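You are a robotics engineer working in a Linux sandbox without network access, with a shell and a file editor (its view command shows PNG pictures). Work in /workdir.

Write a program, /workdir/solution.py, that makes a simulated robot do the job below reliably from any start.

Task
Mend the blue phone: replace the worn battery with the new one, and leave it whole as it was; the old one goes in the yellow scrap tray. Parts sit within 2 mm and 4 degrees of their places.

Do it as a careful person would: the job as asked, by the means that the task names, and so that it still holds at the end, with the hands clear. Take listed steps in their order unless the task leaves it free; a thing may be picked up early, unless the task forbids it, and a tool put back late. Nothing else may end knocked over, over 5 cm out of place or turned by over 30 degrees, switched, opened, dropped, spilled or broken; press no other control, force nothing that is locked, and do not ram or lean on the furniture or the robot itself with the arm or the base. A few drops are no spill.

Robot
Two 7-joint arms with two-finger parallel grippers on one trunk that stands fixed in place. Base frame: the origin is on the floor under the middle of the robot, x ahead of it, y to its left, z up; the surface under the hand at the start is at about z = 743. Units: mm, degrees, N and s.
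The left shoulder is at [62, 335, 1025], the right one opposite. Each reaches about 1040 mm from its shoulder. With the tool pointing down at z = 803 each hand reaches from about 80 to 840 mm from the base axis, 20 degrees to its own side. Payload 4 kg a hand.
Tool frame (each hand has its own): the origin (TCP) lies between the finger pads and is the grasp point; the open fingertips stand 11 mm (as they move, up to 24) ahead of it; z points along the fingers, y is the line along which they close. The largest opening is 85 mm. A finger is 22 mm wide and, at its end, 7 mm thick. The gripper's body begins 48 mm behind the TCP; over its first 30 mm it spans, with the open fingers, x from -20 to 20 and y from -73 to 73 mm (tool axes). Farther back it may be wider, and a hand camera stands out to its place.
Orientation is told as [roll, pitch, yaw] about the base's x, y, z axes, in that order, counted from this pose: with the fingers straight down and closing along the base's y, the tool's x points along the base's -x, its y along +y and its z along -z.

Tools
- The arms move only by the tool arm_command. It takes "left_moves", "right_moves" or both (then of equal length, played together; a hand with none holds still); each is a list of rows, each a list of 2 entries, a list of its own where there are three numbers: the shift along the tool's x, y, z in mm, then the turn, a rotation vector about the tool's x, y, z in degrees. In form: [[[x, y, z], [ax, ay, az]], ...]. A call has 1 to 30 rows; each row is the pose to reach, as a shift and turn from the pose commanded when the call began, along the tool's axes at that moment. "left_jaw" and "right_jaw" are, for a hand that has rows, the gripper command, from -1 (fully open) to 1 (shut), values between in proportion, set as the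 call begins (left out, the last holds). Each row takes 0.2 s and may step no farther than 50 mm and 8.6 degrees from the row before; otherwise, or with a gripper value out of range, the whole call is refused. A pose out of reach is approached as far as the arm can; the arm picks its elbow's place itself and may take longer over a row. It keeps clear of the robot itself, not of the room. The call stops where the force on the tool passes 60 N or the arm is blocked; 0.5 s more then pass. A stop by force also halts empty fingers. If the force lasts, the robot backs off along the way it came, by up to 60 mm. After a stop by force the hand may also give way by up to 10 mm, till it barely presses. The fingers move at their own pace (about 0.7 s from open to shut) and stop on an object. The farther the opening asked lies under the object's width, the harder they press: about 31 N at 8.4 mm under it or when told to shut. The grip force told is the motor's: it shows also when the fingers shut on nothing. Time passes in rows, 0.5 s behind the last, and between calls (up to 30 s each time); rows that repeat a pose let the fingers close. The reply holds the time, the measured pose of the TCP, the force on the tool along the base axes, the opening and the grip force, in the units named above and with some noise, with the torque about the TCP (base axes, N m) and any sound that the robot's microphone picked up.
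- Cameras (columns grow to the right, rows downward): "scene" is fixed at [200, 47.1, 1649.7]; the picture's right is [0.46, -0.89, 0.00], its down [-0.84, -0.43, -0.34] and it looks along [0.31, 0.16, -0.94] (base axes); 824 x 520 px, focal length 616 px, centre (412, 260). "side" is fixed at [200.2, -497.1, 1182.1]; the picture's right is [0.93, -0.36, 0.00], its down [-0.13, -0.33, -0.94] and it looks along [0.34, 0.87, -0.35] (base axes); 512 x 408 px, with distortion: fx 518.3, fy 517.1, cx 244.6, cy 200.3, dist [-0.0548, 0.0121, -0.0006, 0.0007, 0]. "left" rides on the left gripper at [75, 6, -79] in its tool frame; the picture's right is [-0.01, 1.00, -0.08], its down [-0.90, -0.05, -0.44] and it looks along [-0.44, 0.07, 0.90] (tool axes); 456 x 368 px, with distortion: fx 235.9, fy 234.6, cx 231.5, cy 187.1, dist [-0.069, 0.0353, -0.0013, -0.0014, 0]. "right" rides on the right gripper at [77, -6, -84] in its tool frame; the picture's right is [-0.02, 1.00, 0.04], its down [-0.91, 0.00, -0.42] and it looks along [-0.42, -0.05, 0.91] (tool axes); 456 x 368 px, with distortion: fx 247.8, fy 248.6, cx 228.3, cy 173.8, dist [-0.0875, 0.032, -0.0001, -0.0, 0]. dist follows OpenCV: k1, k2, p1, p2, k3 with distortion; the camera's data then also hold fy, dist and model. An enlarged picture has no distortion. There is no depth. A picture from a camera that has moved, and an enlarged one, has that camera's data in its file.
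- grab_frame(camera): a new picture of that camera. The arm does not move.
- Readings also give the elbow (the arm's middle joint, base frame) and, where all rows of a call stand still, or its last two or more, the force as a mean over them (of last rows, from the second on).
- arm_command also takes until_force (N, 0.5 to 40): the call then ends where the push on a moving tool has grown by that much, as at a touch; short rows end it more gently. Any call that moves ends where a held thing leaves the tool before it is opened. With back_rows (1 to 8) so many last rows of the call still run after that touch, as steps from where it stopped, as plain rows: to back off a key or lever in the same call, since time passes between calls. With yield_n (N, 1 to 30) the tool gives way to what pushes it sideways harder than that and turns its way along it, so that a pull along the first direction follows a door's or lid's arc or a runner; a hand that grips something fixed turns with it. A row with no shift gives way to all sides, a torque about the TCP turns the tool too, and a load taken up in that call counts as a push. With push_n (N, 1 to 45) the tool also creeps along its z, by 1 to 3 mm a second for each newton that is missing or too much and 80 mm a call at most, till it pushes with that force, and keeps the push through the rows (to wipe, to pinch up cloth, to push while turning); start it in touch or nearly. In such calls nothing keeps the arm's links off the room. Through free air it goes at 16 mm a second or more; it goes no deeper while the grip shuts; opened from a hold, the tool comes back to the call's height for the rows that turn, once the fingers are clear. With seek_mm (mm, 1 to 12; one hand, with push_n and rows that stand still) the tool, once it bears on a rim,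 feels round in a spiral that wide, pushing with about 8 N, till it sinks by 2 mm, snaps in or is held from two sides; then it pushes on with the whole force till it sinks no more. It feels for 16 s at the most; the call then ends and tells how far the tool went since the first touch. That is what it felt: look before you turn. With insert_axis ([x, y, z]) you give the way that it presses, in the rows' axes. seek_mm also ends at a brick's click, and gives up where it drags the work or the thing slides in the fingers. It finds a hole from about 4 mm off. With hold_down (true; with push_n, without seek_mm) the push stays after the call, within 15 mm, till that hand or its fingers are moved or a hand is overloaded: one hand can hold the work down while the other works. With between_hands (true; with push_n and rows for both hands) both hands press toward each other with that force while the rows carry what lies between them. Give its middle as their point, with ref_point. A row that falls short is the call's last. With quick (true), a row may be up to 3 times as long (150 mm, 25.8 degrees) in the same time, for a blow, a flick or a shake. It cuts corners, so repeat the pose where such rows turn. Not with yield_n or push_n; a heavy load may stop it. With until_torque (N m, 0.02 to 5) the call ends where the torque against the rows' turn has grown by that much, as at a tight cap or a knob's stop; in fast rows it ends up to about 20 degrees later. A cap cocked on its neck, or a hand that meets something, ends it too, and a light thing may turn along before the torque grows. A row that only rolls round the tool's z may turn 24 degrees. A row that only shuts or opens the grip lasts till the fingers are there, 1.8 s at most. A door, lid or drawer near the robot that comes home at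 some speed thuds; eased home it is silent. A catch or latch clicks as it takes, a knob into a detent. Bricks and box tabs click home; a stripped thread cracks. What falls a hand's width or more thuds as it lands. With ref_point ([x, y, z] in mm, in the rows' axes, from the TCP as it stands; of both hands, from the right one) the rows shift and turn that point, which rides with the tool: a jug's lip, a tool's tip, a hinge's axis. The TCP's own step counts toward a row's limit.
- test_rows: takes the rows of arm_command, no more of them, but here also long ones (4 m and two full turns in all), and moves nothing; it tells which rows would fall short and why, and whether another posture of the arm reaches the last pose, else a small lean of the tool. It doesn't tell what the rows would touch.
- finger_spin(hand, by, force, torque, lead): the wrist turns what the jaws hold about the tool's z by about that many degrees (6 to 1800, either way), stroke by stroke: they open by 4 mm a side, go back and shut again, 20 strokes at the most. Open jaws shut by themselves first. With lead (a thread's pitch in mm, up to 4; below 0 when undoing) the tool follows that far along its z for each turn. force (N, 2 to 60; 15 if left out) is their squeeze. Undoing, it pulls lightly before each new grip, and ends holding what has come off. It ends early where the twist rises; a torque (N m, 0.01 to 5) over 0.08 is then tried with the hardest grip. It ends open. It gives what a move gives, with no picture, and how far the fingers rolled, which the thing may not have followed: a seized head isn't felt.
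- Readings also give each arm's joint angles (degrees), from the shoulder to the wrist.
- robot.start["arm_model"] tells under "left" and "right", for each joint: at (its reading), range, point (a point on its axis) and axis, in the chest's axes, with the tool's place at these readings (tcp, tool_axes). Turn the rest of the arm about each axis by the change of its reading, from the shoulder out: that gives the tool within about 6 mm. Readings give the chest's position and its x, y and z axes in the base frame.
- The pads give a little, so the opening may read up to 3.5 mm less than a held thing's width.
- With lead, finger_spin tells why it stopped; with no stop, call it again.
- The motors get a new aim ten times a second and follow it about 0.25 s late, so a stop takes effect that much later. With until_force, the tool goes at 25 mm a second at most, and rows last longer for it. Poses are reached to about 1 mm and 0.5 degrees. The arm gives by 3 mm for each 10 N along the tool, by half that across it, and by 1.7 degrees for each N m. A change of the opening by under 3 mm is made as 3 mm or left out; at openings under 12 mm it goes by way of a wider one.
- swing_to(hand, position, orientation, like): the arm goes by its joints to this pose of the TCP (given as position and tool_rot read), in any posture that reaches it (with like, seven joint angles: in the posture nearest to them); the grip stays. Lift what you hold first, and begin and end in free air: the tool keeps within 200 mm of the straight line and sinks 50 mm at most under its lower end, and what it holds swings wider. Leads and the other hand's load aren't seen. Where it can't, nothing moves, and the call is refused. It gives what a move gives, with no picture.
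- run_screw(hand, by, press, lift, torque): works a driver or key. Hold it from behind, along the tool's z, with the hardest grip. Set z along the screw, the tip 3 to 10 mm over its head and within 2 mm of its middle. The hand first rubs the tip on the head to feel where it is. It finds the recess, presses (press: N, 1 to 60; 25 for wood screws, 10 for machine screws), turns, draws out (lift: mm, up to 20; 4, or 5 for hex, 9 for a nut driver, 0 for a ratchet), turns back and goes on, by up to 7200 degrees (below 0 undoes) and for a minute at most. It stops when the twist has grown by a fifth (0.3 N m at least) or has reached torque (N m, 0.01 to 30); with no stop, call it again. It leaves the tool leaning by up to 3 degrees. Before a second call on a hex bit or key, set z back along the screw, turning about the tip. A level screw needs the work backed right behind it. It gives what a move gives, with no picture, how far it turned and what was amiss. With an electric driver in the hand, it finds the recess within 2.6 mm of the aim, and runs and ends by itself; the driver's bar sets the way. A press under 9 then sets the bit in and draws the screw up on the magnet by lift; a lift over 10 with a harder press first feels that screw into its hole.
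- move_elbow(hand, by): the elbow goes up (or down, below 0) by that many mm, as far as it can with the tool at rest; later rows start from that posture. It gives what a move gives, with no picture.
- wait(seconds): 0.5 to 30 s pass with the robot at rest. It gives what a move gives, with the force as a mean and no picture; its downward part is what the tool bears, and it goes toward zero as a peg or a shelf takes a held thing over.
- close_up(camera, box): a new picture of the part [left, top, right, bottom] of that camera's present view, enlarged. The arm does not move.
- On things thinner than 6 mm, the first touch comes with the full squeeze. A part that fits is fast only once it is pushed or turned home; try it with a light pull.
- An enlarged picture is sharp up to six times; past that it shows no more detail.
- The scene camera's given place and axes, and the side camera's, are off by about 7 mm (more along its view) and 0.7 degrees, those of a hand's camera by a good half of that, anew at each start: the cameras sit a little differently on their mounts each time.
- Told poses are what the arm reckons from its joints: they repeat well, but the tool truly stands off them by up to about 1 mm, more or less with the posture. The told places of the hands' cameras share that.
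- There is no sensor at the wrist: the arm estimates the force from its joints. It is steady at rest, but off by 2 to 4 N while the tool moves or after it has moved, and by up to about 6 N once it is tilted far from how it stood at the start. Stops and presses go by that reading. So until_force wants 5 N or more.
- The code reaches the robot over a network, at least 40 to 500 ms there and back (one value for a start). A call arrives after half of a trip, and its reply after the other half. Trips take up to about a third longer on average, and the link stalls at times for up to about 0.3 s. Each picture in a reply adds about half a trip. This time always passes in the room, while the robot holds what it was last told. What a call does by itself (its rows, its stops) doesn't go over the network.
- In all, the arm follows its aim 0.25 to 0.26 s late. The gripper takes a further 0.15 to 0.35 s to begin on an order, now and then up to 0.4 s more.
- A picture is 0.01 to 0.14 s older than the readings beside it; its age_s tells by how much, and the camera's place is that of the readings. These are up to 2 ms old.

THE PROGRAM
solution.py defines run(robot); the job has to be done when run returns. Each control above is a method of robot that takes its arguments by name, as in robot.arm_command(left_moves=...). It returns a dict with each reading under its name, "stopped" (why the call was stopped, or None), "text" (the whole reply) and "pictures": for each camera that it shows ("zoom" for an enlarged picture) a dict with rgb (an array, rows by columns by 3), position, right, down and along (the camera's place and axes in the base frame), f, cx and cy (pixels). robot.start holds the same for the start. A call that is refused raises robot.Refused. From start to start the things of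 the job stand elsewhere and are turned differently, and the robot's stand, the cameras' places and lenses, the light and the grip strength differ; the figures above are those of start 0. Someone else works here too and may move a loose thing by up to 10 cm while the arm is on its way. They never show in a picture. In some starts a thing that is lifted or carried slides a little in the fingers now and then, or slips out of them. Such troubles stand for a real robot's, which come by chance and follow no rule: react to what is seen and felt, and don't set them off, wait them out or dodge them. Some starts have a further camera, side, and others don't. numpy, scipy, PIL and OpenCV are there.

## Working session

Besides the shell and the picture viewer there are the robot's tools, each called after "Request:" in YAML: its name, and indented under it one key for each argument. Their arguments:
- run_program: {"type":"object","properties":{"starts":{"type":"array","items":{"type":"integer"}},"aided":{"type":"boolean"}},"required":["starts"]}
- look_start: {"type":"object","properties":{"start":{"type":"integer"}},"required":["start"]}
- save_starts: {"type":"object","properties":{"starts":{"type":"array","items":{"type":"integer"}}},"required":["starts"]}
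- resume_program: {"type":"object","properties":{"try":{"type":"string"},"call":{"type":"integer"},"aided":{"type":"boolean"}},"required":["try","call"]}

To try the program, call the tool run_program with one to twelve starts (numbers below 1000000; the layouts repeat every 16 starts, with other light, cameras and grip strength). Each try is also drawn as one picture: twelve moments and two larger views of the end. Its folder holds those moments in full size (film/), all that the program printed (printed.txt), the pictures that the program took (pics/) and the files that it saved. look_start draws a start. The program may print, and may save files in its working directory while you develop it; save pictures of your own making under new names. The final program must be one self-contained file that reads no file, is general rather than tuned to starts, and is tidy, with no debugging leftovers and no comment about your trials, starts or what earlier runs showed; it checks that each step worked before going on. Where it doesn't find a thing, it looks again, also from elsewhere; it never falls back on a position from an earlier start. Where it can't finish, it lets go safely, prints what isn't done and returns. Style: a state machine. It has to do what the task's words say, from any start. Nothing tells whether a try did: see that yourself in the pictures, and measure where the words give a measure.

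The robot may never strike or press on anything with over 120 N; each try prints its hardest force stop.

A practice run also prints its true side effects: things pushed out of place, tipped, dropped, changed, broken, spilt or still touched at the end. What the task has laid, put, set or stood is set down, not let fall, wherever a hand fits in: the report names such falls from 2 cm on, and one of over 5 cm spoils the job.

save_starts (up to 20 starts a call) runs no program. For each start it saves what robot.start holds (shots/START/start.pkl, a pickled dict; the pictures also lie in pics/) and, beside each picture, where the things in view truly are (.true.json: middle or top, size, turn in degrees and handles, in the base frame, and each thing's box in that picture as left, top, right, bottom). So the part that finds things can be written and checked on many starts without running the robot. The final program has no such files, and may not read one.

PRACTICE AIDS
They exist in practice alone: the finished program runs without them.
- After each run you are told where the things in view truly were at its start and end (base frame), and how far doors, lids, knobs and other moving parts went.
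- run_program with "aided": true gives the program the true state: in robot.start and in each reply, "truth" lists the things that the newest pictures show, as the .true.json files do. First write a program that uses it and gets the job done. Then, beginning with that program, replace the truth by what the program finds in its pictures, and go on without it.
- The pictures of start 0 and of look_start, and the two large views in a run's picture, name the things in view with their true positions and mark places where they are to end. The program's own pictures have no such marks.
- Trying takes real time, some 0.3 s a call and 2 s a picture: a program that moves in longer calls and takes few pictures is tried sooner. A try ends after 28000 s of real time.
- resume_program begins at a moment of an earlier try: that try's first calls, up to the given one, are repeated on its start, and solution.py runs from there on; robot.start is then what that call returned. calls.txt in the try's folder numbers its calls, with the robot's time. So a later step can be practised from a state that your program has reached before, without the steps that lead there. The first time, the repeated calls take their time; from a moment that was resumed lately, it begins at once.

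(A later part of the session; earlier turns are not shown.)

```bash
cd /workdir && ls && cat build.sh && wc -l src/*.py && cat src/a_base.py src/dev_head.py src/b_hand.py
```

```text
build.sh
keep
pics
runs
shots
solution.py
src
start0
tools
v
x.py
#!/bin/bash
# ./build.sh [final]
cd /workdir
cat src/a_base.py src/dev_head.py src/b_hand.py src/c_view.py src/d_find.py src/e_bench.py src/f_job.py > solution.py
[ "$1" = final ] && sed -i '/#dev$/d' solution.py
python3 -c "exec(open('solution.py').read())" && wc -l solution.py
   71 src/a_base.py
  182 src/b_hand.py
   88 src/c_view.py
  225 src/d_find.py
   91 src/dev_collect.py
    9 src/dev_head.py
   18 src/dev_x.py
   74 src/e_bench.py
  662 src/f_job.py
   28 src/t_drop.py
 1448 total
"""Replaces the worn battery of the blue phone, as a state machine."""
import cv2
import numpy as np
from scipy import ndimage
from scipy.optimize import least_squares
from scipy.spatial.transform import Rotation


class Trouble(Exception):
    """A step did not work."""


class Lost(Trouble):
    """The part that was held has left the fingers."""


# ---------------------------------------------------------------- poses (4 x 4 matrices, mm and degrees)

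def shift(x=0.0, y=0.0, z=0.0):
    pose = np.eye(4)
    pose[:3, 3] = x, y, z
    return pose


def turn(x=0.0, y=0.0, z=0.0):
    pose = np.eye(4)
    pose[:3, :3] = Rotation.from_rotvec([x, y, z], degrees=True).as_matrix()
    return pose


def flat(x, y, z, yaw):
    return shift(x, y, z) @ turn(z=yaw)


def inverse(pose):
    return np.linalg.inv(pose)


def apply(pose, points):
    return np.asarray(points, float) @ pose[:3, :3].T + pose[:3, 3]


def rotation_vector(pose):
    return Rotation.from_matrix(pose[:3, :3]).as_rotvec(degrees=True)


def yaw_of(pose):
    return float(np.degrees(np.arctan2(pose[1, 0], pose[0, 0])))


def tilt_of(pose):
    return float(np.degrees(np.arccos(np.clip(pose[2, 2], -1, 1))))


def level(pose, height=None):
    return flat(*pose[:2, 3], pose[2, 3] if height is None else height, yaw_of(pose))


def wrap(angle):
    return (angle + 180) % 360 - 180


def raised(pose, by):
    return shift(z=by) @ pose


def swung(pose, pivot, rotation):
    """The pose after a rotation that is told in the frame of the pivot."""
    return pivot @ rotation @ inverse(pivot) @ pose


import pickle, re  #dev
np.set_printoptions(linewidth=300)  #dev
LOG, HEARD, PICS, OUT = [], [], [], []  #dev
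def d6(A, B, n=6):  #dev
    d = inverse(A) @ B; v = np.r_[d[:3, 3], rotation_vector(d)]  #dev
    return '(' + ' '.join(re.sub(r'^(-?)0\.', r'\1.', '%.1f' % x) if abs(x) >= 0.05 else '0' for x in (v if n == 6 else v[[0, 1, 2, 5]])) + ')'  #dev
def say(text, hand=None):  #dev
    text += ''.join(' *' + h for h in HEARD); HEARD.clear(); LOG.append('#%d ' % len(PICS) + text)  #dev
def keep(data, mount): PICS.append((LOG[-1] if LOG else '', data, mount))  #dev
# ---------------------------------------------------------------- one arm

FINGERS_DOWN = np.diag([-1.0, 1.0, -1.0])
WRIST_LENGTH = 310.0
ARM_REACH = 708.0


def tip_length(opening):
    """How far the fingertips stand ahead of the TCP; they swing forward on their links as they close."""
    return np.sqrt(57.5 ** 2 - (opening / 2 - 5.5) ** 2) - 33.0


def tool_at(spot, opening, lean=0.0):
    """Tool pose with the fingertips down to the spot, closing along its y, the camera towards its +x.

    With lean the wrist tips back towards the spot's -x, which leaves the pads parallel to its sides.
    """
    corner = 9.0 * abs(np.sin(np.radians(lean)))
    return spot @ shift(z=corner) @ turn(y=-lean) @ turn(x=180) @ shift(z=-tip_length(opening))


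class Hand:
    """Moves one arm, and keeps its commanded pose, its readings and what was heard."""

    def __init__(self, robot, side):
        self.robot, self.side = robot, side
        self.outward = 1 if side == "left" else -1
        self.shoulder = np.array(robot.start["chest position"]) + [62.0, 335.0 * self.outward, 0.0]
        self.sounds = []
        self.held_width = None
        self.trim = np.zeros(5)
        self.read(robot.start)
        self.aim = self.pose

    def read(self, reply):
        self.reply = reply
        self.pose = shift(*reply[self.side + "_position"])
        angles = reply[self.side + "_tool_rot"]
        self.pose[:3, :3] = Rotation.from_euler("xyz", angles, degrees=True).as_matrix() @ FINGERS_DOWN
        self.force = np.array(reply[self.side + "_ft_force"], float)
        self.opening = float(reply[self.side + "_width"])
        self.squeeze = float(reply[self.side + "_finger_force"])
        for line in reply.get("text", "").splitlines():
            if line.startswith("heard"):
                self.sounds += [word.strip() for word in line.split(":", 1)[1].split(",")]
                HEARD.extend(word.strip() for word in line.split(":", 1)[1].split(","))  #dev

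    def check_hold(self):
        if self.held_width and (abs(self.opening - self.held_width) > 4.5 or self.squeeze < 4):
            self.held_width = None
            raise Lost("the part is not between the fingers")

    def reaches(self, pose, margin=0.0):
        wrist = apply(pose, [0, 0, -WRIST_LENGTH])
        return 250 < np.linalg.norm(wrist - self.shoulder) < ARM_REACH - margin

    def send(self, poses, opening=None):
        steps = [inverse(self.aim) @ pose for pose in poses]
        order = {self.side + "_moves": [[s[:3, 3].tolist(), rotation_vector(s).tolist()] for s in steps]}
        if opening is not None:
            order[self.side + "_jaw"] = float(np.clip(1 - opening / 42.5, -1, 1))
        self.read(self.robot.arm_command(**order))
        self.aim = self.pose if self.reply["stopped"] else poses[-1]
        return self.reply["stopped"]

    def play(self, poses, opening=None):
        """Runs through the poses. A stop because something left the tool counts only if the grip is empty."""
        for _ in range(4):
            stop = self.send(poses, opening)
            if stop and "left the tool" not in stop:
                raise Trouble("the arm was " + stop)
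            if stop:
                self.send([self.aim] * 2)
            self.check_hold()
            if not stop:
                return
            poses = self.line(poses[-1], 10.0)[:29] + [poses[-1]]
        raise Trouble("the arm keeps being stopped")

    def line(self, goal, step, spin=None):
        """Poses on the straight way to the goal; spin is the turn about the vertical, if not the shortest."""
        spin = 0.0 if spin is None else spin
        rest = rotation_vector(inverse(turn(z=spin) @ self.aim) @ goal)
        way = goal[:3, 3] - self.aim[:3, 3]
        count = int(np.ceil(max(np.linalg.norm(way) / step, (np.linalg.norm(rest) + abs(spin)) / 8, 1e-6)))
        poses = []
        for share in np.arange(1, count + 1) / count:
            pose = turn(z=spin * share) @ self.aim @ turn(*(rest * share))
            pose[:3, 3] = self.aim[:3, 3] + way * share
            poses.append(pose)
        return poses

    def move(self, goal, step=30.0, opening=None, spin=None):
        poses = self.line(goal, step, spin) + [goal]
        for first in range(0, len(poses), 20):
            self.play(poses[first:first + 20], opening)

    def falls_short(self, poses):
        picked = poses[len(poses) - 1::-4][::-1]
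        steps = [inverse(self.aim) @ pose for pose in picked]
        rows = [[s[:3, 3].tolist(), rotation_vector(s).tolist()] for s in steps]
        return "would fall short" in self.robot.test_rows(**{self.side + "_moves": rows})["text"]

    def travel(self, goal, opening=None):
        """Goes through free air, turning whichever way round the wrist allows."""
        across = self.aim[:2, 1], goal[:2, 1]
        spin = wrap(np.degrees(np.arctan2(*across[1][::-1]) - np.arctan2(*across[0][::-1])))
        for way_round in (spin, spin - np.copysign(360, spin)):
            if not self.falls_short(self.line(goal, 30.0, way_round)):
                return self.move(goal, opening=opening, spin=way_round)
        self.move(raised(self.aim, 100), opening=opening)
        self.swing(raised(goal, 100))
        self.move(goal)

    def swing(self, goal, **options):
        angles = Rotation.from_matrix(goal[:3, :3] @ FINGERS_DOWN).as_euler("xyz", degrees=True)
        self.read(self.robot.swing_to(hand=self.side, position=goal[:3, 3].tolist(),
                                      orientation=angles.tolist(), **options))
        self.aim = self.pose
        self.check_hold()

    def open(self, opening):
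        self.held_width = None
        self.play([self.aim] * 4, opening)

    def grip(self, width, squeeze):
        """Closes the fingers to that much under the width, and checks that such a thing is between them."""
        self.play([self.aim] * 5, max(0.0, width - squeeze))
        self.held_width = width
        say('grip %.1f %.0fN' % (self.opening - width, self.reply[self.side + '_finger_force']))  #dev
        self.check_hold()

    def lag(self):
        """How far the tool is held up above its commanded pose."""
        return self.pose[2, 3] - self.aim[2, 3]

    def steer(self, goal, learn=0.7):
        """A short move, corrected sideways and in angle by what the last ones missed."""
        corrected = turn(*self.trim[2:]) @ goal
        corrected[:3, 3] = goal[:3, 3] + (*self.trim[:2], 0)
        self.move(corrected, step=3)
        miss = np.r_[goal[:2, 3] - self.pose[:2, 3], rotation_vector(goal @ inverse(self.pose))]
        self.trim = np.clip(self.trim + learn * miss, -3, 3)

    def descend(self, goal, start=5.0, beyond=0.0):
        """Goes down from start above the goal to beyond it; stops and returns True where the tool bears lightly."""
        self.move(raised(goal, start + 3), step=10)
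        self.trim = np.zeros(5)
        self.steer(raised(goal, start))
        height, lags = start, [self.lag()]
        while height + np.median(lags) > 0.2 - beyond:
            height = max(height - (1.5 if height < 6 else 2.5), -beyond - np.median(lags))
            self.steer(raised(goal, height))
            if self.lag() > np.median(lags) + 2.2:
                LOG.append('touch %s %.1f at %.1f F%.0f' % (np.round(lags, 1), self.lag(), self.pose[2, 3] - goal[2, 3], self.force[2]))  #dev
                return True
            lags.append(self.lag())
        LOG.append('free %s miss %s' % (np.round(lags, 1), d6(goal, self.pose)))  #dev
        return False

    def ease(self, gap=-1.0):
        """Takes most of the push out of a touch, or with a gap all of it."""
        self.move(raised(self.aim, max(self.lag() + gap, 0.0)), step=4)

    def press(self, force, travel=2.5):
        """Pushes straight down until what the tool touches snaps home or sinks too far; True if it bears the force."""
        start, depth, heard = self.pose, self.lag(), len(self.sounds)
        while depth < 50 and self.force[2] < force and start[2, 3] - self.pose[2, 3] < travel:
            depth += 2.0
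            self.steer(raised(start, -depth), learn=np.array([0.7, 0.7, 0, 0, 0.3]))
            if "snap" in self.sounds[heard:]:
                break
        say('press F%.0f %s' % (self.force[2], d6(level(start), level(self.pose), 4)), self)  #dev
        bears = self.force[2] >= force
        self.ease()
        return bears

    def heard_it_catch(self):
        """Whether the last sound of a snap fit was that of one closing."""
        return [sound for sound in self.sounds if sound in ("snap", "pop")][-1:] == ["snap"]
```

```bash
cd /workdir && cat src/c_view.py src/d_find.py
```

```text
# ---------------------------------------------------------------- pictures

class Picture:
    """A picture with its camera; mount is the correction to the camera's told pose."""

    def __init__(self, data, mount=np.eye(4)):
        self.rgb = np.asarray(data["rgb"], np.float32)
        self.told = shift(*data["position"])
        self.told[:3, :3] = Rotation.from_matrix(np.c_[data["right"], data["down"], data["along"]]).as_matrix()
        self.camera = self.told @ mount
        self.focal = np.array([data["f"], data.get("fy", data["f"])])
        self.centre = np.array([data["cx"], data["cy"]])
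        self.distortion = data.get("dist") if data.get("dist") is not None else np.zeros(5)
        self.size = np.array(self.rgb.shape[1::-1])
        keep(data, mount)  #dev

    def pixels(self, points):
        local = apply(inverse(self.camera), points)
        x, y = np.moveaxis(local[..., :2] / np.maximum(local[..., 2:], 1.0), -1, 0)
        k1, k2, p1, p2, k3 = self.distortion
        r2 = np.minimum(x * x + y * y, 2.5)
        radial = 1 + r2 * (k1 + r2 * (k2 + r2 * k3))
        bent = np.stack([x * radial + 2 * p1 * x * y + p2 * (r2 + 2 * x * x),
                         y * radial + 2 * p2 * x * y + p1 * (r2 + 2 * y * y)], -1)
        return bent * self.focal + self.centre

    def shows(self, points):
        pixels = self.pixels(points)
        return np.all((pixels > 2) & (pixels < self.size - 2), -1)

    def colours(self, points, blur=0.0):
        """The colours seen at a two-dimensional array of points."""
        rgb = cv2.GaussianBlur(self.rgb, (0, 0), blur) if blur > 0.4 else self.rgb
        pixels = np.clip(self.pixels(points) - 0.5, -10, 10000).astype(np.float32)
        return cv2.remap(rgb, pixels, None, cv2.INTER_LINEAR, borderMode=cv2.BORDER_REPLICATE)

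    def grain(self, point):
        """The size of a pixel, in mm, at that point."""
        return max(apply(inverse(self.camera), point)[2], 10.0) / self.focal[0]

    def nearer(self, pose, zoom):
        """The pose moved along the line of sight until it looks that much larger."""
        return shift(*(self.camera[:3, 3] - pose[:3, 3]) * (1 - 1 / zoom)) @ pose

    def at_height(self, pose, height):
        """The pose moved along the line of sight to that height, and laid level."""
        return level(self.nearer(pose, (self.camera[2, 3] - pose[2, 3]) / (self.camera[2, 3] - height)))

    def plan(self, pose, half, cell):
        """The plane of the pose as seen from straight above: rows go along its x, columns along its y."""
        points = apply(pose, grid(half, cell))
        return self.colours(points, 0.4 * cell / self.grain(pose[:3, 3])), self.shows(points)


def grid(half, cell):
    x, y = [np.arange(-round(h / cell), round(h / cell) + 1) * cell for h in half]
    return np.stack(np.broadcast_arrays(x[:, None], y[None, :], 0.0), -1)


class Eye:
    """The camera that rides on a hand."""

    def __init__(self, hand):
        self.hand, self.robot = hand, hand.robot
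        self.mount = np.eye(4)
        self.view = self.wide()
        self.on_tool = inverse(hand.pose) @ self.view.told

    def rest(self):
        self.hand.read(self.robot.wait(seconds=0.5))
        self.hand.check_hold()

    def wide(self):
        self.rest()
        return Picture(self.robot.grab_frame(camera=self.hand.side)["pictures"][self.hand.side], self.mount)

    def close(self, pose, half):
        """An enlarged picture of a rectangle round the pose."""
        self.view.camera = self.hand.pose @ self.on_tool @ self.mount
        corners = self.view.pixels(apply(pose, [[x * half[0], y * half[1], 0] for x in (-1, 1) for y in (-1, 1)]))
        low, high = np.maximum(corners.min(0), 0), np.minimum(corners.max(0), self.view.size)
        if min(high - low) < 30:
            return self.wide()
        self.rest()
        reply = self.robot.close_up(camera=self.hand.side, box=np.r_[low, high].tolist())
        return Picture(reply["pictures"]["zoom"], self.mount)


# ---------------------------------------------------------------- finding the parts by their edges

# What sets a mark off from its surroundings, as weights of red, green and blue. An outline may meet any colour.
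CONTRASTS = {"outline": (0, 0, 0), "bright": (0.58, 0.58, 0.58), "dark": (-0.58, -0.58, -0.58),
             "red": (0.71, 0, -0.71), "not red": (-0.71, 0, 0.71), "green": (-0.41, 0.82, -0.41)}
TILTS = [(0, 14), (0, -14), (0, 28), (0, -28), (0, 42), (0, -42), (20, 0), (-20, 0), (40, 0), (-40, 0)]


def rim(x, y, half_x, half_y, radius, spacing):
    """Points along a rectangle with rounded corners, and the directions out of it."""
    found = []
    for quarter in range(4):
        out = np.round(turn(z=90 * quarter)[:2, 0])
        along = np.array([-out[1], out[0]])
        depth, side = abs(out @ (half_x, half_y)), abs(along @ (half_x, half_y))
        straight = side - max(radius, 0.8)
        if straight > 0:
            found += [(*(out * depth + along * t), *out)
                      for t in np.linspace(-straight, straight, int(2 * straight / spacing) + 2)]
        corner = out * (depth - radius) + along * (side - radius)
        count = int(np.ceil(1.6 * radius / spacing))
        for angle in (np.arange(count) + 0.5) / max(count, 1) * np.pi / 2:
            normal = out * np.cos(angle) + along * np.sin(angle)
            found.append((*(corner + radius * normal), *normal))
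    found = np.array(found)
    return found[:, :2] + (x, y), found[:, 2:]


class Shape:
    """The edges that a part shows from above. Its origin is the middle of its top, its x towards the lens end.

    A mark is (contrast, x, y, z, half length, half width, corner radius, spacing of the samples);
    plain is a patch (x, y, half length, half width) without any edges;
    slab is the thickness of a part that shows only one colour, on its top as on its walls.
    """

    def __init__(self, marks, plain=None, slab=0.0):
        self.first_mark, self.slab = marks[0], slab
        points, normals, self.kinds = [], [], []
        self.marks = []  #dev
        for kind, x, y, z, *extent in marks:
            places, outs = rim(x, y, *extent)
            points.append(np.c_[places, np.full(len(places), z)])
            normals.append(np.c_[outs, np.zeros(len(outs))])
            self.kinds += [kind] * len(places)
            self.marks += [len(points) - 1] * len(places)  #dev
        self.points, self.normals = np.vstack(points), np.vstack(normals)
        self.contrasts = np.array([CONTRASTS[kind] for kind in self.kinds], np.float32)
        self.outline = ~self.contrasts.any(1)
        self.plain = grid(plain[2:], min(plain[2:]) / 2).reshape(-1, 3) + (*plain[:2], 0) if plain else []


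def candidates(picture, shape, scale, guess, radius, swing, cell):
    """Level poses round the guess at which the picture has edges like the shape's, with their scores."""
    extent = np.linalg.norm(shape.points[:, :2], axis=1).max() * scale
    inner, border = int(radius / cell) + 1, int(extent / cell) + 2
    plan, shown = picture.plan(guess, [(inner + border) * cell] * 2, cell)
    plan = cv2.GaussianBlur(plan, (0, 0), 0.7)
    slope_x, slope_y = [cv2.Sobel(plan, -1, dy, dx) / 8 * shown[..., None] for dx, dy in ((1, 0), (0, 1))]
    strength = (slope_x ** 2 + slope_y ** 2).sum(2)
    layers = {"plain": 1 - strength / (strength + 9)}

    def layer(kind, normal):
        key = kind, round(np.arctan2(normal[1], normal[0]) / np.pi * 8) % (8 if kind == "outline" else 16)
        if key not in layers:
            across = slope_x * float(np.cos(key[1] * np.pi / 8)) + slope_y * float(np.sin(key[1] * np.pi / 8))
            if kind == "outline":
                match = (across ** 2).sum(2) / (strength + 9)
            else:
                weights = np.float32(CONTRASTS[kind])
                whole = (slope_x @ weights) ** 2 + (slope_y @ weights) ** 2 + 0.03 * strength
                match = np.minimum(across @ weights, 0) ** 2 / (whole + 6)
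            layers[key] = cv2.blur(cv2.dilate(match ** 2, np.ones((3, 3))), (3, 3))
        return layers[key]

    def window(image, point):
        row, column = np.round(point[:2] / cell).astype(int) + border
        return image[row:row + 2 * inner + 1, column:column + 2 * inner + 1]

    steps = int(np.ceil(swing / np.degrees(2.5 * cell / extent)))
    best, best_yaw = np.zeros((2, 2 * inner + 1, 2 * inner + 1), np.float32)
    for yaw in np.linspace(-swing, swing, 2 * steps + 1):
        spin = turn(z=yaw)
        samples = zip(apply(spin, shape.points * scale)[::2], apply(spin, shape.normals)[::2], shape.kinds[::2])
        score = sum(window(layer(kind, normal), point) for point, normal, kind in samples) / len(shape.kinds[::2])
        if len(shape.plain):
            score *= sum(window(layers["plain"], p) for p in apply(spin, shape.plain * scale)) / len(shape.plain)
        best_yaw[score > best] = yaw
        best = np.maximum(best, score)
    peaks = np.argwhere((best == ndimage.maximum_filter(best, 9)) & (best > 0.1))
    return [(best[r, c], guess @ flat((r - inner) * cell, (c - inner) * cell, 0, best_yaw[r, c])) for r, c in peaks]


class Edges:
    """Looks for the shape's edges within reach (mm) of where the pose puts them.

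    Each one found is kept as a plane through the camera, in which that point of the shape has to lie.
    """

    def __init__(self, picture, shape, scale, pose, reach):
        normals = shape.normals @ pose[:3, :3].T
        wall_in_view = ((picture.camera[:3, 3] - apply(pose, shape.points * scale)) * normals).sum(1) > 0
        model = shape.points - np.outer(wall_in_view, (0, 0, shape.slab))
        points = apply(pose, model * scale)
        use = picture.shows(points) & ~(wall_in_view & shape.outline)
        self.grain = max(picture.grain(pose[:3, 3]), 0.4)
        self.expected = max(use.sum(), len(use) / 2)
        pitch = self.grain / 3
        count = int(reach / pitch) + 2
        offsets = np.arange(-count - 9, count + 10) * pitch
        lines = points[:, None] + offsets[:, None] * normals[:, None]
        tangents = np.cross(pose[:3, 2], normals)
        profile = sum(picture.colours(lines + side * tangents[:, None]) for side in (-0.5, 0, 0.5)) / 3

        def rise(width):
            step = -ndimage.gaussian_filter1d(profile, width, 1, order=1)[:, 9:-9] * width * 2.5
            return np.where(shape.outline[:, None], np.linalg.norm(step, axis=2),
                            (step * shape.contrasts[:, None]).sum(2))

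        fine, broad = rise(2.0), rise(5.0)
        peak = (fine == ndimage.maximum_filter1d(fine, 3, 1)) & (fine > 7) & (broad > 7)
        peak[:, [0, -1]] = False
        innermost = np.argmax(peak & (fine > 0.3 * fine.max(1, keepdims=True)), 1)
        index = np.clip(np.where(shape.outline, innermost, np.argmax(broad * peak, 1)), 1, 2 * count - 1)
        rows = np.arange(len(index))
        before, at, after = [fine[rows, index + k] for k in (-1, 0, 1)]
        exact = index - count + (after - before) / np.maximum(4 * at - 2 * before - 2 * after, 1e-6)
        use &= peak[rows, index]
        seen = apply(inverse(picture.camera), points + (exact * pitch)[:, None] * normals)[use]
        planes = np.cross(seen, tangents[use] @ picture.camera[:3, :3])
        self.planes = planes / np.linalg.norm(planes, axis=1, keepdims=True)
        self.points = model[use]
        self.used = use  #dev

    def misses(self, camera, pose, scale):
        """How far each point is from its edge, in pixels."""
        return (apply(inverse(camera) @ pose, self.points * scale) * self.planes).sum(1) / self.grain


def tame(misses, size):
    """Residuals whose squares grow only slowly beyond that size, so that stray edges count little."""
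    return np.sign(misses) * size * np.sqrt(np.log1p((misses / size) ** 2))


class Sighting:
    """The pose near the guess that fits the picture best; support is the share of the edges that agree with it.

    The height and the tilt of the guess are trusted to within give (mm, degrees).
    """

    def __init__(self, picture, shape, scale, guess, give=(5.0, 5.0), reach=3.0):
        def moved(change):
            return guess @ shift(*change[:3]) @ turn(*change[3:])

        def errors(change):
            misses = tame(self.edges.misses(picture.camera, moved(change), scale), max(0.5, span / 2))
            return np.r_[misses, change / [30, 30, give[0], give[1], give[1], 30]]

        change, self.picture = np.zeros(6), picture
        for span in (reach, reach, reach / 2, 1.0, 1.0):
            self.edges = Edges(picture, shape, scale, moved(change), max(span, 1.5 * picture.grain(guess[:3, 3])))
            change = least_squares(errors, change, method="lm", max_nfev=70).x
        self.pose = moved(change)
        misses = self.edges.misses(picture.camera, self.pose, scale)
        self.support = (np.abs(misses) < 0.8).sum() / self.edges.expected
        if shape.slab and np.ptp(picture.colours(apply(self.pose, [shape.plain * scale]), 1.0), 1).max() > 40:
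            self.support = 0.0


def search(picture, shape, scale, guess, radius, swing, zooms=(1.0,), give=(5.0, 5.0), enough=0.6):
    """The best sighting within a radius (mm) and a swing (degrees) of the guess, or None.

    The zooms tell how much larger the thing may look than it would at the height of the guess.
    """
    cell = max(1.0, picture.grain(guess[:3, 3]), radius / 200)
    found = [(score, picture.nearer(pose, zoom)) for zoom in zooms
             for score, pose in candidates(picture, shape, scale * zoom, guess, radius, swing, cell)]
    found.sort(key=lambda entry: -entry[0])
    sightings = [Sighting(picture, shape, scale, pose, give, 2.5 * cell)
                 for score, pose in found[:4] if score > 0.8 * found[0][0]]
    return max((s for s in sightings if s.support >= enough), key=lambda s: s.support, default=None)


def search_lying(picture, shape, scale, guess, radius, swing, zooms):
    """Like search, for a thing at rest: it mostly lies level, but it may also lean on something."""
    best = search(picture, shape, scale, guess, radius, swing, zooms, (30, 15), 0.3)
    if best and best.support < 0.88:
        for leaning in [level(best.pose) @ turn(*tilt) for tilt in TILTS]:
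            best = search(picture, shape, scale, leaning, 16, 12, (0.86, 0.93, 1, 1.07), (30, 15),
                          best.support + 0.04) or best
    if best and tilt_of(best.pose) < 1.2:
        best = Sighting(picture, shape, scale, level(best.pose), (30, 0.01), 1.0)
    return best if best and best.support >= 0.72 else None


def calibrate(sightings, height, give):
    """The camera's mount, and the scale and pose of a level thing seen several times; its height is about known."""
    def unpack(v):
        return shift(*v[:3]) @ turn(*v[3:6]), v[6], flat(*v[7:])

    def errors(v):
        mount, scale, pose = unpack(v)
        misses = [tame(s.edges.misses(s.picture.told @ mount, pose, scale), size) for s in sightings]
        return np.concatenate(misses + [v[:6] / [5, 5, 5, 0.5, 0.5, 0.5], [(v[9] - height) / give]])

    last = sightings[-1].pose
    values = np.r_[np.zeros(6), 1.0, last[:3, 3], yaw_of(last)]
    for size in (30.0, 3.0, 0.5):
        values = least_squares(errors, values, x_scale="jac").x
    return unpack(values)


COVER_SHAPE = Shape([("red", 47.38, 14.14, 0.1, 8.45, 8.45, 5.1, 1.5), ("red", 47.38, -1.0, 0.1, 2.0, 2.0, 2.0, 1.0),
                     ("outline", 0, 0, 0, 62.5, 29.67, 8.3, 3.0)], plain=(-10, 0, 40, 20))
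FRAME_SHAPE = Shape([("bright", 42.2, -10.92, 0, 8.54, 8.54, 0, 1.0), ("red", -9.2, 0, 0, 20.6, 20.53, 20.53, 2.0),
                     ("not red", -9.2, 0, 0, 8.4, 8.4, 8.4, 2.0)], plain=(22, 0, 6, 18))
LINK_SHAPE = Shape([("bright", 40.5, 0, 0, 3.8, 6.4, 0, 1.2), ("bright", -40.5, 0, 0, 3.8, 6.4, 0, 2.0),
                    ("red", 0, 0, -0.15, 36.15, 6.1, 0, 2.5)])
WORN_SHAPE = Shape([("red", 23.0, 0, 0, 6.6, 18.7, 0, 1.5), ("bright", -22.9, 0, 0, 4.23, 15.03, 0, 1.5)])
NEW_SHAPE = Shape([("green", 23.0, 0, 0, 6.6, 18.7, 0, 1.5), ("bright", -22.9, 0, 0, 4.23, 15.03, 0, 1.5)])
BACK_SHAPE = Shape([("dark", 0, 0, 0, 31.2, 20.0, 1.5, 2.5)], plain=(0, 0, 24, 12), slab=4.5)
BAY_SHAPE = Shape([("red", 40.4, 0, 1.5, 3.1, 6.15, 0, 1.0), ("red", -40.4, 0, 1.5, 3.1, 6.15, 0, 1.5),
                   ("bright", 0, 0, 0, 27.25, 17.2, 0, 2.5)])
```

```bash
cd /workdir && cat src/e_bench.py && sed -n 1,330p src/f_job.py
```

```text
# ---------------------------------------------------------------- the tray, and free room on the bench

def is_yellow(colours):
    red, green, blue = np.moveaxis(colours, -1, 0)
    return (red + green - 2 * blue > 0.4 * (red + green + blue) + 10) & (green > 0.5 * red) & (green < 1.15 * red)


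def find_tray(picture, guess, radius):
    """The pose (y along the longer side) and half size of the largest yellow patch round the guess, or None."""
    cell = 2.0
    plan, shown = picture.plan(guess, (radius, radius), cell)
    yellow = ndimage.binary_opening(is_yellow(cv2.blur(plan, (2, 2))) & shown, np.ones((3, 3)))
    labels, count = ndimage.label(yellow)
    if not count:
        return None
    patch = labels == 1 + np.argmax(np.bincount(labels[yellow])[1:])
    patch = ndimage.binary_opening(ndimage.binary_fill_holes(patch), cv2.getStructuringElement(cv2.MORPH_ELLIPSE, (9, 9)))
    if patch.sum() * cell ** 2 < 2000:
        return None
    (x, y), size, yaw = cv2.minAreaRect(np.float32(grid((radius, radius), cell)[patch][:, :2]))
    if min(size) < 45 or max(size) > 180:
        return None
    return guess @ flat(x, y, 0, yaw + 90 * (size[0] > size[1])), np.sort(size) / 2


def surfaces(picture, around, half, cell):
    """Where the bare bench and where a blue board shows, on the grid round a pose that lies on the bench."""
    plan, shown = picture.plan(around, half, cell)
    plan = np.log(cv2.GaussianBlur(plan, (0, 0), 0.8) + 20)
    near = shown & (np.linalg.norm(grid(half, cell), axis=2) < 200)
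    plain = shown & (np.sqrt(sum(slope ** 2 for slope in np.gradient(plan, axis=(0, 1))).sum(2)) < 0.035)
    labels, _ = ndimage.label(ndimage.binary_opening(plain, iterations=2))
    bench = labels == 1 + np.argmax(np.bincount(labels[near], minlength=2)[1:])
    red, green, blue = np.moveaxis(plan - np.median(plan[near], axis=0), 2, 0)
    board = ndimage.binary_opening(shown & (green - red > 0.25) & (blue > green - 0.05), np.ones((15, 15)))
    return bench, board


def way_out(picture, pose, half):
    """The shift, in the frame of a part that lies on the bench, that leads most freely to open space."""
    def share(size, way):
        return free[np.all(np.abs(points - way) < size, -1)].mean()

    def merit(way):
        passage = np.mean([share(half, way * part) for part in (0.2, 0.4, 0.6, 0.8, 1)])
        return 2 * passage + share(half + 18, way) - np.linalg.norm(way) / 1000

    points = grid((200, 200), 3.0)[..., :2]
    free = surfaces(picture, pose, (200, 200), 3.0)[0] | np.all(np.abs(points) < half, -1)
    return max((turn(z=angle)[:2, 0] * length for angle in range(0, 360, 15) for length in (40, 60)), key=merit)


def free_places(picture, around, half, taken):
    """Poses on the blue board or the bare bench with room for a part and the fingers, the best ones first.

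    They are told in the frame of around, which lies on the bench, as are the taken places (pose, half size).
    """
    def fits(mask, margin):
        return ndimage.minimum_filter(mask, np.ceil(2 * np.add(half, margin) / cell).astype(int), mode="constant")

    cell, found = 3.0, []
    points = grid((330, 420), cell)
    distance = np.linalg.norm(points, axis=2)
    for yaw in range(-40, 41, 10):
        bench, board = surfaces(picture, around @ turn(z=yaw), (330, 420), cell)
        clear = bench | ndimage.binary_dilation(board, iterations=4)
        for pose, size in taken:
            clear &= np.any(np.abs(apply(inverse(pose) @ turn(z=yaw), points)[..., :2]) > size, -1)
        room = (fits(bench, 0) | fits(board, 0)) & fits(clear, (8, 26))
        cost = distance - 150 * board + 0.2 * abs(yaw)
        found += [(cost[r, c], yaw, *points[r, c, :2]) for r, c in 2 * np.argwhere(room[::2, ::2])]
    return (turn(z=yaw) @ shift(x, y) for _, yaw, x, y in sorted(found))


# ---------------------------------------------------------------- the job

BENCH_HEIGHT = 743.0    # roughly; the true height is found by touch
PHONE_HEIGHT = 37.0     # of the closed phone's top over the bench
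TRAY_RIM = 22.0
TRAY_FLOOR = 3.5
WIDE_OPEN = 85.0
FIRM, GENTLE = 20.0, 3.0    # how far under a part's width the fingers are told to close
LEANS = (0, 5, -5, 10, -10, 15, -15, 20, -20, 25, -25, 30, -30, 35, 40)
HAND_HULL = [[100, 0, -81], [0, 73, -60], [0, -73, -60], [60, 0, -300], [-60, 0, -300]]
HOLDER_BLOCKS = [(86, 43, 8), (12, 64, 7), (76, 35, 27), (96, 8, 22)]    # half length, half width, height


class Part:
    """A part of the phone. Its seat (x, z) is told from the closed phone's top, its grip (x, depth) from its own."""

    def __init__(self, name, shape, scale, size, seat, grip, below=None, snaps=True):
        self.name, self.shape, self.below, self.snaps = name, shape, below, snaps
        self.length, self.width, self.thickness = np.multiply(size, scale)
        self.half = np.array([self.length, self.width]) / 2
        self.seat = shift(seat[0] * scale, 0, seat[1] * scale)
        self.grip = shift(grip[0] * scale, 0, -grip[1] * scale)
        self.pose = None        # where it was last seen
        self.in_tool = None     # how it lies in the fingers
        self.fast = False       # whether it sticks in its seat
        self.pulls = 0          # how often it has been pulled at
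        self.missed = []        # the grips that did not hold it

    def span(self, grip):
        """The part's size between the fingers."""
        return self.length if abs(grip[0, 1]) > 0.7 else self.width

    def grips(self):
        """Where the fingertips can take the part, each with how much worse that is than the usual grip."""
        usual, about = self.grip, turn(z=180)
        if usual[0, 3] < -self.length / 3:
            return [(usual, 0), (about @ usual, 40)]
        across = [(shift(x * self.length) @ usual, 150 * abs(x)) for x in (0, 0.28, -0.28)]
        if self.length < WIDE_OPEN - 12:
            across.append((usual @ turn(z=90), 35))
        return across + [(spot @ about, cost + 12) for spot, cost in across]


def offset(target, pose):
    """How far the pose is off the target: sideways and upwards (mm), in turn and in tilt (degrees)."""
    miss = inverse(target) @ pose
    return np.hypot(*miss[:2, 3]), miss[2, 3], abs(yaw_of(miss)), tilt_of(miss)


class Job:
    """Each state is a method that returns the next state; moves lists which part has still to go where."""

    def __init__(self, robot):
        self.robot = robot
        self.hands = [Hand(robot, side) for side in ("left", "right")]
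        self.hand = None
        self.scale = 1.0
        self.moves = None
        self.troubles = 0

    def run(self):
        state = self.survey
        while state:
            say('== ' + state.__name__ + (' ' + self.part.name + '>' + self.moves[0][1] if self.moves else ''))  #dev
            try:
                state = state()
            except (Trouble, self.robot.Refused) as trouble:
                say('TROUBLE %s' % trouble)  #dev
                print(f"{state.__name__}: {trouble}")
                self.troubles += 1
                state = None if state == self.give_up else self.recover if self.troubles < 12 else self.give_up

    @property
    def part(self):
        return self.moves[0][0]

    @property
    def place(self):
        return self.moves[0][1]

    # ------------------------------------------------------------ states: getting ready

    def survey(self):
        """Finds the phone, the new battery and the tray with a fixed camera, and chooses the arm."""
        for hand in self.hands:
            self.stand_aside(hand)
        for picture in self.fixed_views():
            guess = flat(600, 0, BENCH_HEIGHT + PHONE_HEIGHT, 0)
            cover = search(picture, COVER_SHAPE, 1, guess, 480, 180, (0.93, 1, 1.07), (100, 1))
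            if cover:
                break
        else:
            raise Trouble("the phone is not to be seen")
        self.set_phone(picture.at_height(cover.pose, guess[2, 3]))
        self.overview, self.overview_phone = picture, level(self.phone, self.bench)
        battery = search(picture, NEW_SHAPE, 1, level(self.phone, self.bench + 18), 350, 180, (0.95, 1.05), (100, 1))
        tray = find_tray(picture, level(self.phone, self.bench + TRAY_RIM), 380)
        self.battery_guess = picture.at_height(battery.pose, self.bench + 18) if battery else self.phone
        self.tray, self.tray_half = tray or (level(self.phone, self.bench + TRAY_RIM), np.zeros(2))

        def strain(hand):
            farthest = max(np.linalg.norm(p[:2, 3] - hand.shoulder[:2]) for p in (self.battery_guess, self.tray))
            return not hand.reaches(tool_at(self.phone, 0)), farthest > ARM_REACH + 140

        self.hand = min(self.hands, key=strain)
        self.eye = Eye(self.hand)
        return self.measure

    def measure(self):
        """Looks at the cover from several sides and touches it: that gives its pose, its size and the camera's mount."""
        hand, seen_at = self.hand, self.phone
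        self.overlook(self.phone)
        picture = self.eye.wide()
        sightings = [search(picture, COVER_SHAPE, 1, self.phone, 80, 15, (0.9, 0.95, 1, 1.05, 1.1), (50, 2))]
        for yaw, height in ((-60, 60), (60, 60), (0, 18)):
            if not sightings[-1]:
                break
            pose = calibrate(sightings, self.phone[2, 3], 10)[2]
            self.go(self.stance(pose @ flat(0, 0, height, yaw), WIDE_OPEN), WIDE_OPEN)
            sightings.append(search(self.eye.close(pose, (85, 50)), COVER_SHAPE, 1, pose, 25, 5,
                                    (0.85, 0.9, 0.95, 1, 1.05, 1.1, 1.15), (50, 2)))
        if not sightings[-1]:
            raise Trouble("the hand's camera does not show the cover")
        pose = calibrate(sightings, self.phone[2, 3], 10)[2]
        if not self.touch(pose, 12, 15):
            raise Trouble("the cover is not where it was seen")
        self.eye.mount, self.scale, pose = calibrate(sightings, hand.pose[2, 3] - tip_length(0), 0.02)
        say('cal s%.3f %s %s mount %s res %s grip %.0f' % (self.scale, hand.side, d6(np.eye(4), pose, 4), d6(np.eye(4), self.eye.mount), np.round([np.median(abs(g.edges.misses(g.picture.told @ self.eye.mount, pose, self.scale))) for g in sightings], 2), hand.reply[hand.side + '_finger_force']))  #dev
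        self.set_phone(pose)
        self.holder = pose
        self.plan_moves(pose @ inverse(seen_at))
        return self.locate

    def set_phone(self, pose):
        self.phone = pose
        self.bench = pose[2, 3] - PHONE_HEIGHT * self.scale
        self.ahead = flat(*pose[:2, 3], self.bench, (yaw_of(pose) + 45) % 90 - 45)

    def plan_moves(self, correction):
        scale = self.scale
        self.bay = Part("battery bay", BAY_SHAPE, scale, (90, 40, 3.5), (-10.2, -9.1), (0, 0))
        self.worn = Part("worn battery", WORN_SHAPE, scale, (62.4, 40, 4.9), (-10.2, -4.2), (0, 4.2), self.bay, False)
        self.new = Part("new battery", NEW_SHAPE, scale, (62.4, 40, 4.9), (-10.2, -4.2), (0, 4.2), self.bay, False)
        self.link = Part("flex link", LINK_SHAPE, scale, (90, 14, 4.4), (-10.2, -3.2), (-46, 3.7), self.worn)
        self.frame = Part("inner frame", FRAME_SHAPE, scale, (120.6, 55, 7.3), (0, -1.8), (0, 5.8), self.link)
        self.cover = Part("back cover", COVER_SHAPE, scale, (125, 59.4, 9.1), (0, 0), (0, 6.2), self.frame)
        for part in (self.bay, self.worn, self.link, self.frame, self.cover):
            part.pose, part.fast = self.phone @ part.seat, True
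        self.new.pose, self.tray = correction @ self.battery_guess, correction @ self.tray
        self.taken = {}
        self.moves = [(self.cover, "bench"), (self.frame, "bench"), (self.link, "bench"), (self.worn, "tray"),
                      (self.bay, "stays"),
                      (self.new, "seat"), (self.link, "seat"), (self.frame, "seat"), (self.cover, "seat")]

    # ------------------------------------------------------------ states: taking a part up

    def locate(self):
        """Finds the part; if it sticks in the phone, the phone has first to sit firmly in its holder."""
        part = self.part
        if self.place == "tray":
            self.see_tray()
        self.find(part)
        if not part.fast:
            return self.next_move if self.place == "tray" and self.lies_in_tray(part) else self.pick
        say('seat %s' % d6(self.holder @ part.seat, part.pose))  #dev
        aside, up, twist, tilt = offset(self.holder @ part.seat, part.pose)
        if 0.45 < up < 4 and aside < 2.5 and tilt < 2:
            self.press_home(part)
            self.find(part)
            aside, up, twist, tilt = offset(self.holder @ part.seat, part.pose)
        if self.place != "seat" and (aside > 2.5 or up > 1.5 or twist > 2 or tilt > 2):
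            self.moves.insert(0, (self.with_chassis(part), "holder"))
            raise Trouble("the phone has shifted in its holder")
        if self.place == "stays":
            self.phone = level(part.pose @ inverse(part.seat), self.phone[2, 3])
            self.link.below = self.new
            return self.next_move
        return self.loosen

    def with_chassis(self, top):
        """The whole phone as one part, known by what lies uppermost in it."""
        x, z = top.seat[[0, 2], 3] / self.scale
        whole = Part("phone", top.shape, self.scale, (125, 59.4, 12.6 + z), (x, z), (-x, 12.3 + z))
        whole.pose, whole.in_tool = top.pose, top.in_tool
        top.pose, top.fast = self.holder @ top.seat, True
        return whole

    def pick(self):
        """Takes a loose part. The link is so low that the fingers feel their way down to what it lies on."""
        part = self.part
        tool, spot = self.choose_grip(part)
        part.missed.append(spot)
        self.straddle(part, tool, beyond=5 if part is self.link else 0)
        if self.hand.pose[2, 3] - tool[2, 3] > -part.grip[2, 3] - 2.5:
            raise Trouble(f"the fingers find no room beside the {part.name}")
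        self.hand.ease()
        self.hand.grip(part.span(spot), GENTLE)
        return self.lift

    def loosen(self):
        """Frees the part while a finger holds the chassis down, since the holder lets go of that easily."""
        part = self.part
        part.pulls += 1
        if part is self.cover:
            self.pry_cover(1 if part.pulls % 2 else -1)
        elif part is self.frame:
            self.rock_frame()
        else:
            self.lever_out(part, 1 if part.pulls % 2 else -1)
        return self.lift

    def pry_cover(self, side):
        """With the hand rolled, one pad grips the chassis and the other the cover; rolling on parts them."""
        hand, cover = self.hand, self.cover
        seam = level(cover.pose) @ shift(z=-cover.thickness)
        self.straddle(cover, tool_at(seam @ turn(x=4 * side), cover.width))
        hand.grip(cover.width, FIRM)
        start = hand.aim
        for angles in (range(0, 6), range(6, 8), range(8, 10), range(10, 12)):
            hand.play([swung(raised(start, -4), seam, turn(x=angle * side)) for angle in angles])
            angle = angles[-1]  #dev
            say('pry %.1f F%.0f T%.1f' % (angle, hand.force[2], np.linalg.norm(hand.reply[hand.side + '_wrist_torque'])))  #dev
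            if "pop" in hand.sounds:
                break
        hand.move(swung(start, seam, turn(x=2.5 * side)))
        self.regrip(cover)

    def rock_frame(self):
        """The fingers lean back, so that their corners stand on the chassis and their pads roll the frame up."""
        hand, frame = self.hand, self.frame
        tips = level(frame.pose) @ shift(z=0.9 - frame.thickness)
        self.straddle(frame, tool_at(tips, frame.width))
        hand.grip(frame.width, FIRM)
        start = hand.aim
        for angle in range(4, 25, 4):
            if "pop" in hand.sounds:
                break
            hand.move(raised(swung(start, tips, turn(y=-angle)), -6), step=3)
            say('rock %.1f F%.0f T%.1f' % (angle, hand.force[2], np.linalg.norm(hand.reply[hand.side + '_wrist_torque'])))  #dev
        hand.ease()
        self.regrip(frame)

    def regrip(self, part):
        """Lets go of the chassis, and takes the loosened part alone."""
        self.hand.open(part.width + 8)
        self.hand.steer(self.choose_grip(part)[0])
        self.hand.grip(part.width, FIRM)

    def lever_out(self, part, side):
        """The fingertips stand on the floor beside the part, and the hand rolls over one of them."""
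        hand = self.hand
        floor = level(part.pose) @ shift(part.grip[0, 3], 0, -part.thickness)
        self.straddle(part, tool_at(floor, part.width + 7), beyond=4)
        hand.grip(part.width, FIRM)
        upright, start = hand.pose, hand.aim
        pivot = floor @ shift(y=-side * (part.width / 2 + 7))
        angle = side * (12 if part is self.link else 7)
        hand.play([swung(start, pivot, turn(x=angle * k / 8)) for k in range(1, 9)])
        say('lever F%.0f' % hand.force[2])  #dev
        hand.move(raised(hand.aim, 9), step=3)
        hand.move(raised(upright, 9))
        part.pose = raised(part.pose, 9)

    def lift(self):
        """Raises the part just clear of the phone, and makes sure that the rest of the phone has stayed."""
        hand, part = self.hand, self.part
        from_seat = part.below and offset(self.phone @ part.seat, part.pose)[0] < 4
        part.in_tool = inverse(hand.pose) @ part.pose
        hand.move(raised(hand.aim, hand.lag() + max(self.carrying_height(part) - part.pose[2, 3], 6)), step=3)
        seen = self.see_held(part)
        say('held %s' % d6(inverse(part.in_tool), tool_at(part.grip, part.width)))  #dev
        if from_seat and not self.rest_has_stayed(part):
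            print(f"the whole phone came up with the {part.name}; putting it back")
            self.moves.insert(0, (self.with_chassis(part), "holder"))
        else:
            part.fast, part.missed = False, []
        self.taken.pop(part, None)
        if self.place == "seat" and not (seen and self.suits_seat(part)):
            self.moves.insert(0, (part, "bench"))
        return {"bench": self.park, "tray": self.scrap}.get(self.place, self.insert)

    def rest_has_stayed(self, part):
        expected = self.phone @ part.below.seat
        mark = Shape([part.below.shape.first_mark])
        away = {self.link: (0, 28), self.worn: (-20, 0), self.new: (-20, 0)}.get(part, (-40, 0))
        self.hand.move(shift(*self.phone[:2, :2] @ away) @ self.hand.aim, step=10)
        seen = search(self.eye.close(expected, part.below.half + 10), mark, self.scale, expected, 7, 3, give=(1, 0.5))
        say('rest %s' % (seen and '%.2f %s' % (seen.support, d6(expected, seen.pose, 4))))  #dev
        return seen is not None and abs(offset(expected, seen.pose)[1]) < 5

    # ------------------------------------------------------------ states: putting it down

    def suits_seat(self, part):
        """Whether the part, as it lies in the fingers, can be brought all the way into its seat."""
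        reach = tip_length(part.width)
        corners = apply(inverse(part.in_tool), [[-9, 0, reach], [9, 0, reach]])
        along = corners[:, 0].mean() - part.grip[0, 3]
        return (-8 < along < (3 if part is self.link else 8) and corners[:, 2].min() > -part.thickness - 1.8
                and part.span(part.in_tool) == part.width and self.usable(self.target(part) @ inverse(part.in_tool), -5))

    def park(self):
        hand, part = self.hand, self.part
        around = level(self.phone, self.bench)
        taken = [(inverse(around) @ pose, half) for pose, half in self.taken.values()]
        for spot in free_places(self.overview, self.overview_phone, part.half, taken):
            target = around @ spot @ shift(z=part.thickness) @ turn(z=180 * (part.in_tool[0, 0] < -0.5))
            if self.usable(target @ inverse(part.in_tool)) and self.usable(tool_at(around @ spot, 0)):
                break
        else:
            raise Trouble("there is no room on the bench")
        self.hover(part, target)
        touched = hand.descend(target @ inverse(part.in_tool), 28, 8)
        if not touched or (hand.pose @ part.in_tool)[2, 3] > target[2, 3] + 12:
            self.taken[len(self.taken)] = target, part.half
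            raise Trouble("that place on the bench is not free")
        self.release(part)
        self.taken[part] = level(part.pose), part.half
        return self.next_move

    def scrap(self):
        hand, part = self.hand, self.part
        target = self.tray_target(part)
        self.hover(part, target)
        if not self.tray_is_there():
            self.see_tray()
            target = self.tray_target(part)
            self.hover(part, target)
        touched = hand.descend(target @ inverse(part.in_tool), 25, 8)
        if not touched or (hand.pose @ part.in_tool)[2, 3] > target[2, 3] + 8:
            self.see_tray()
```

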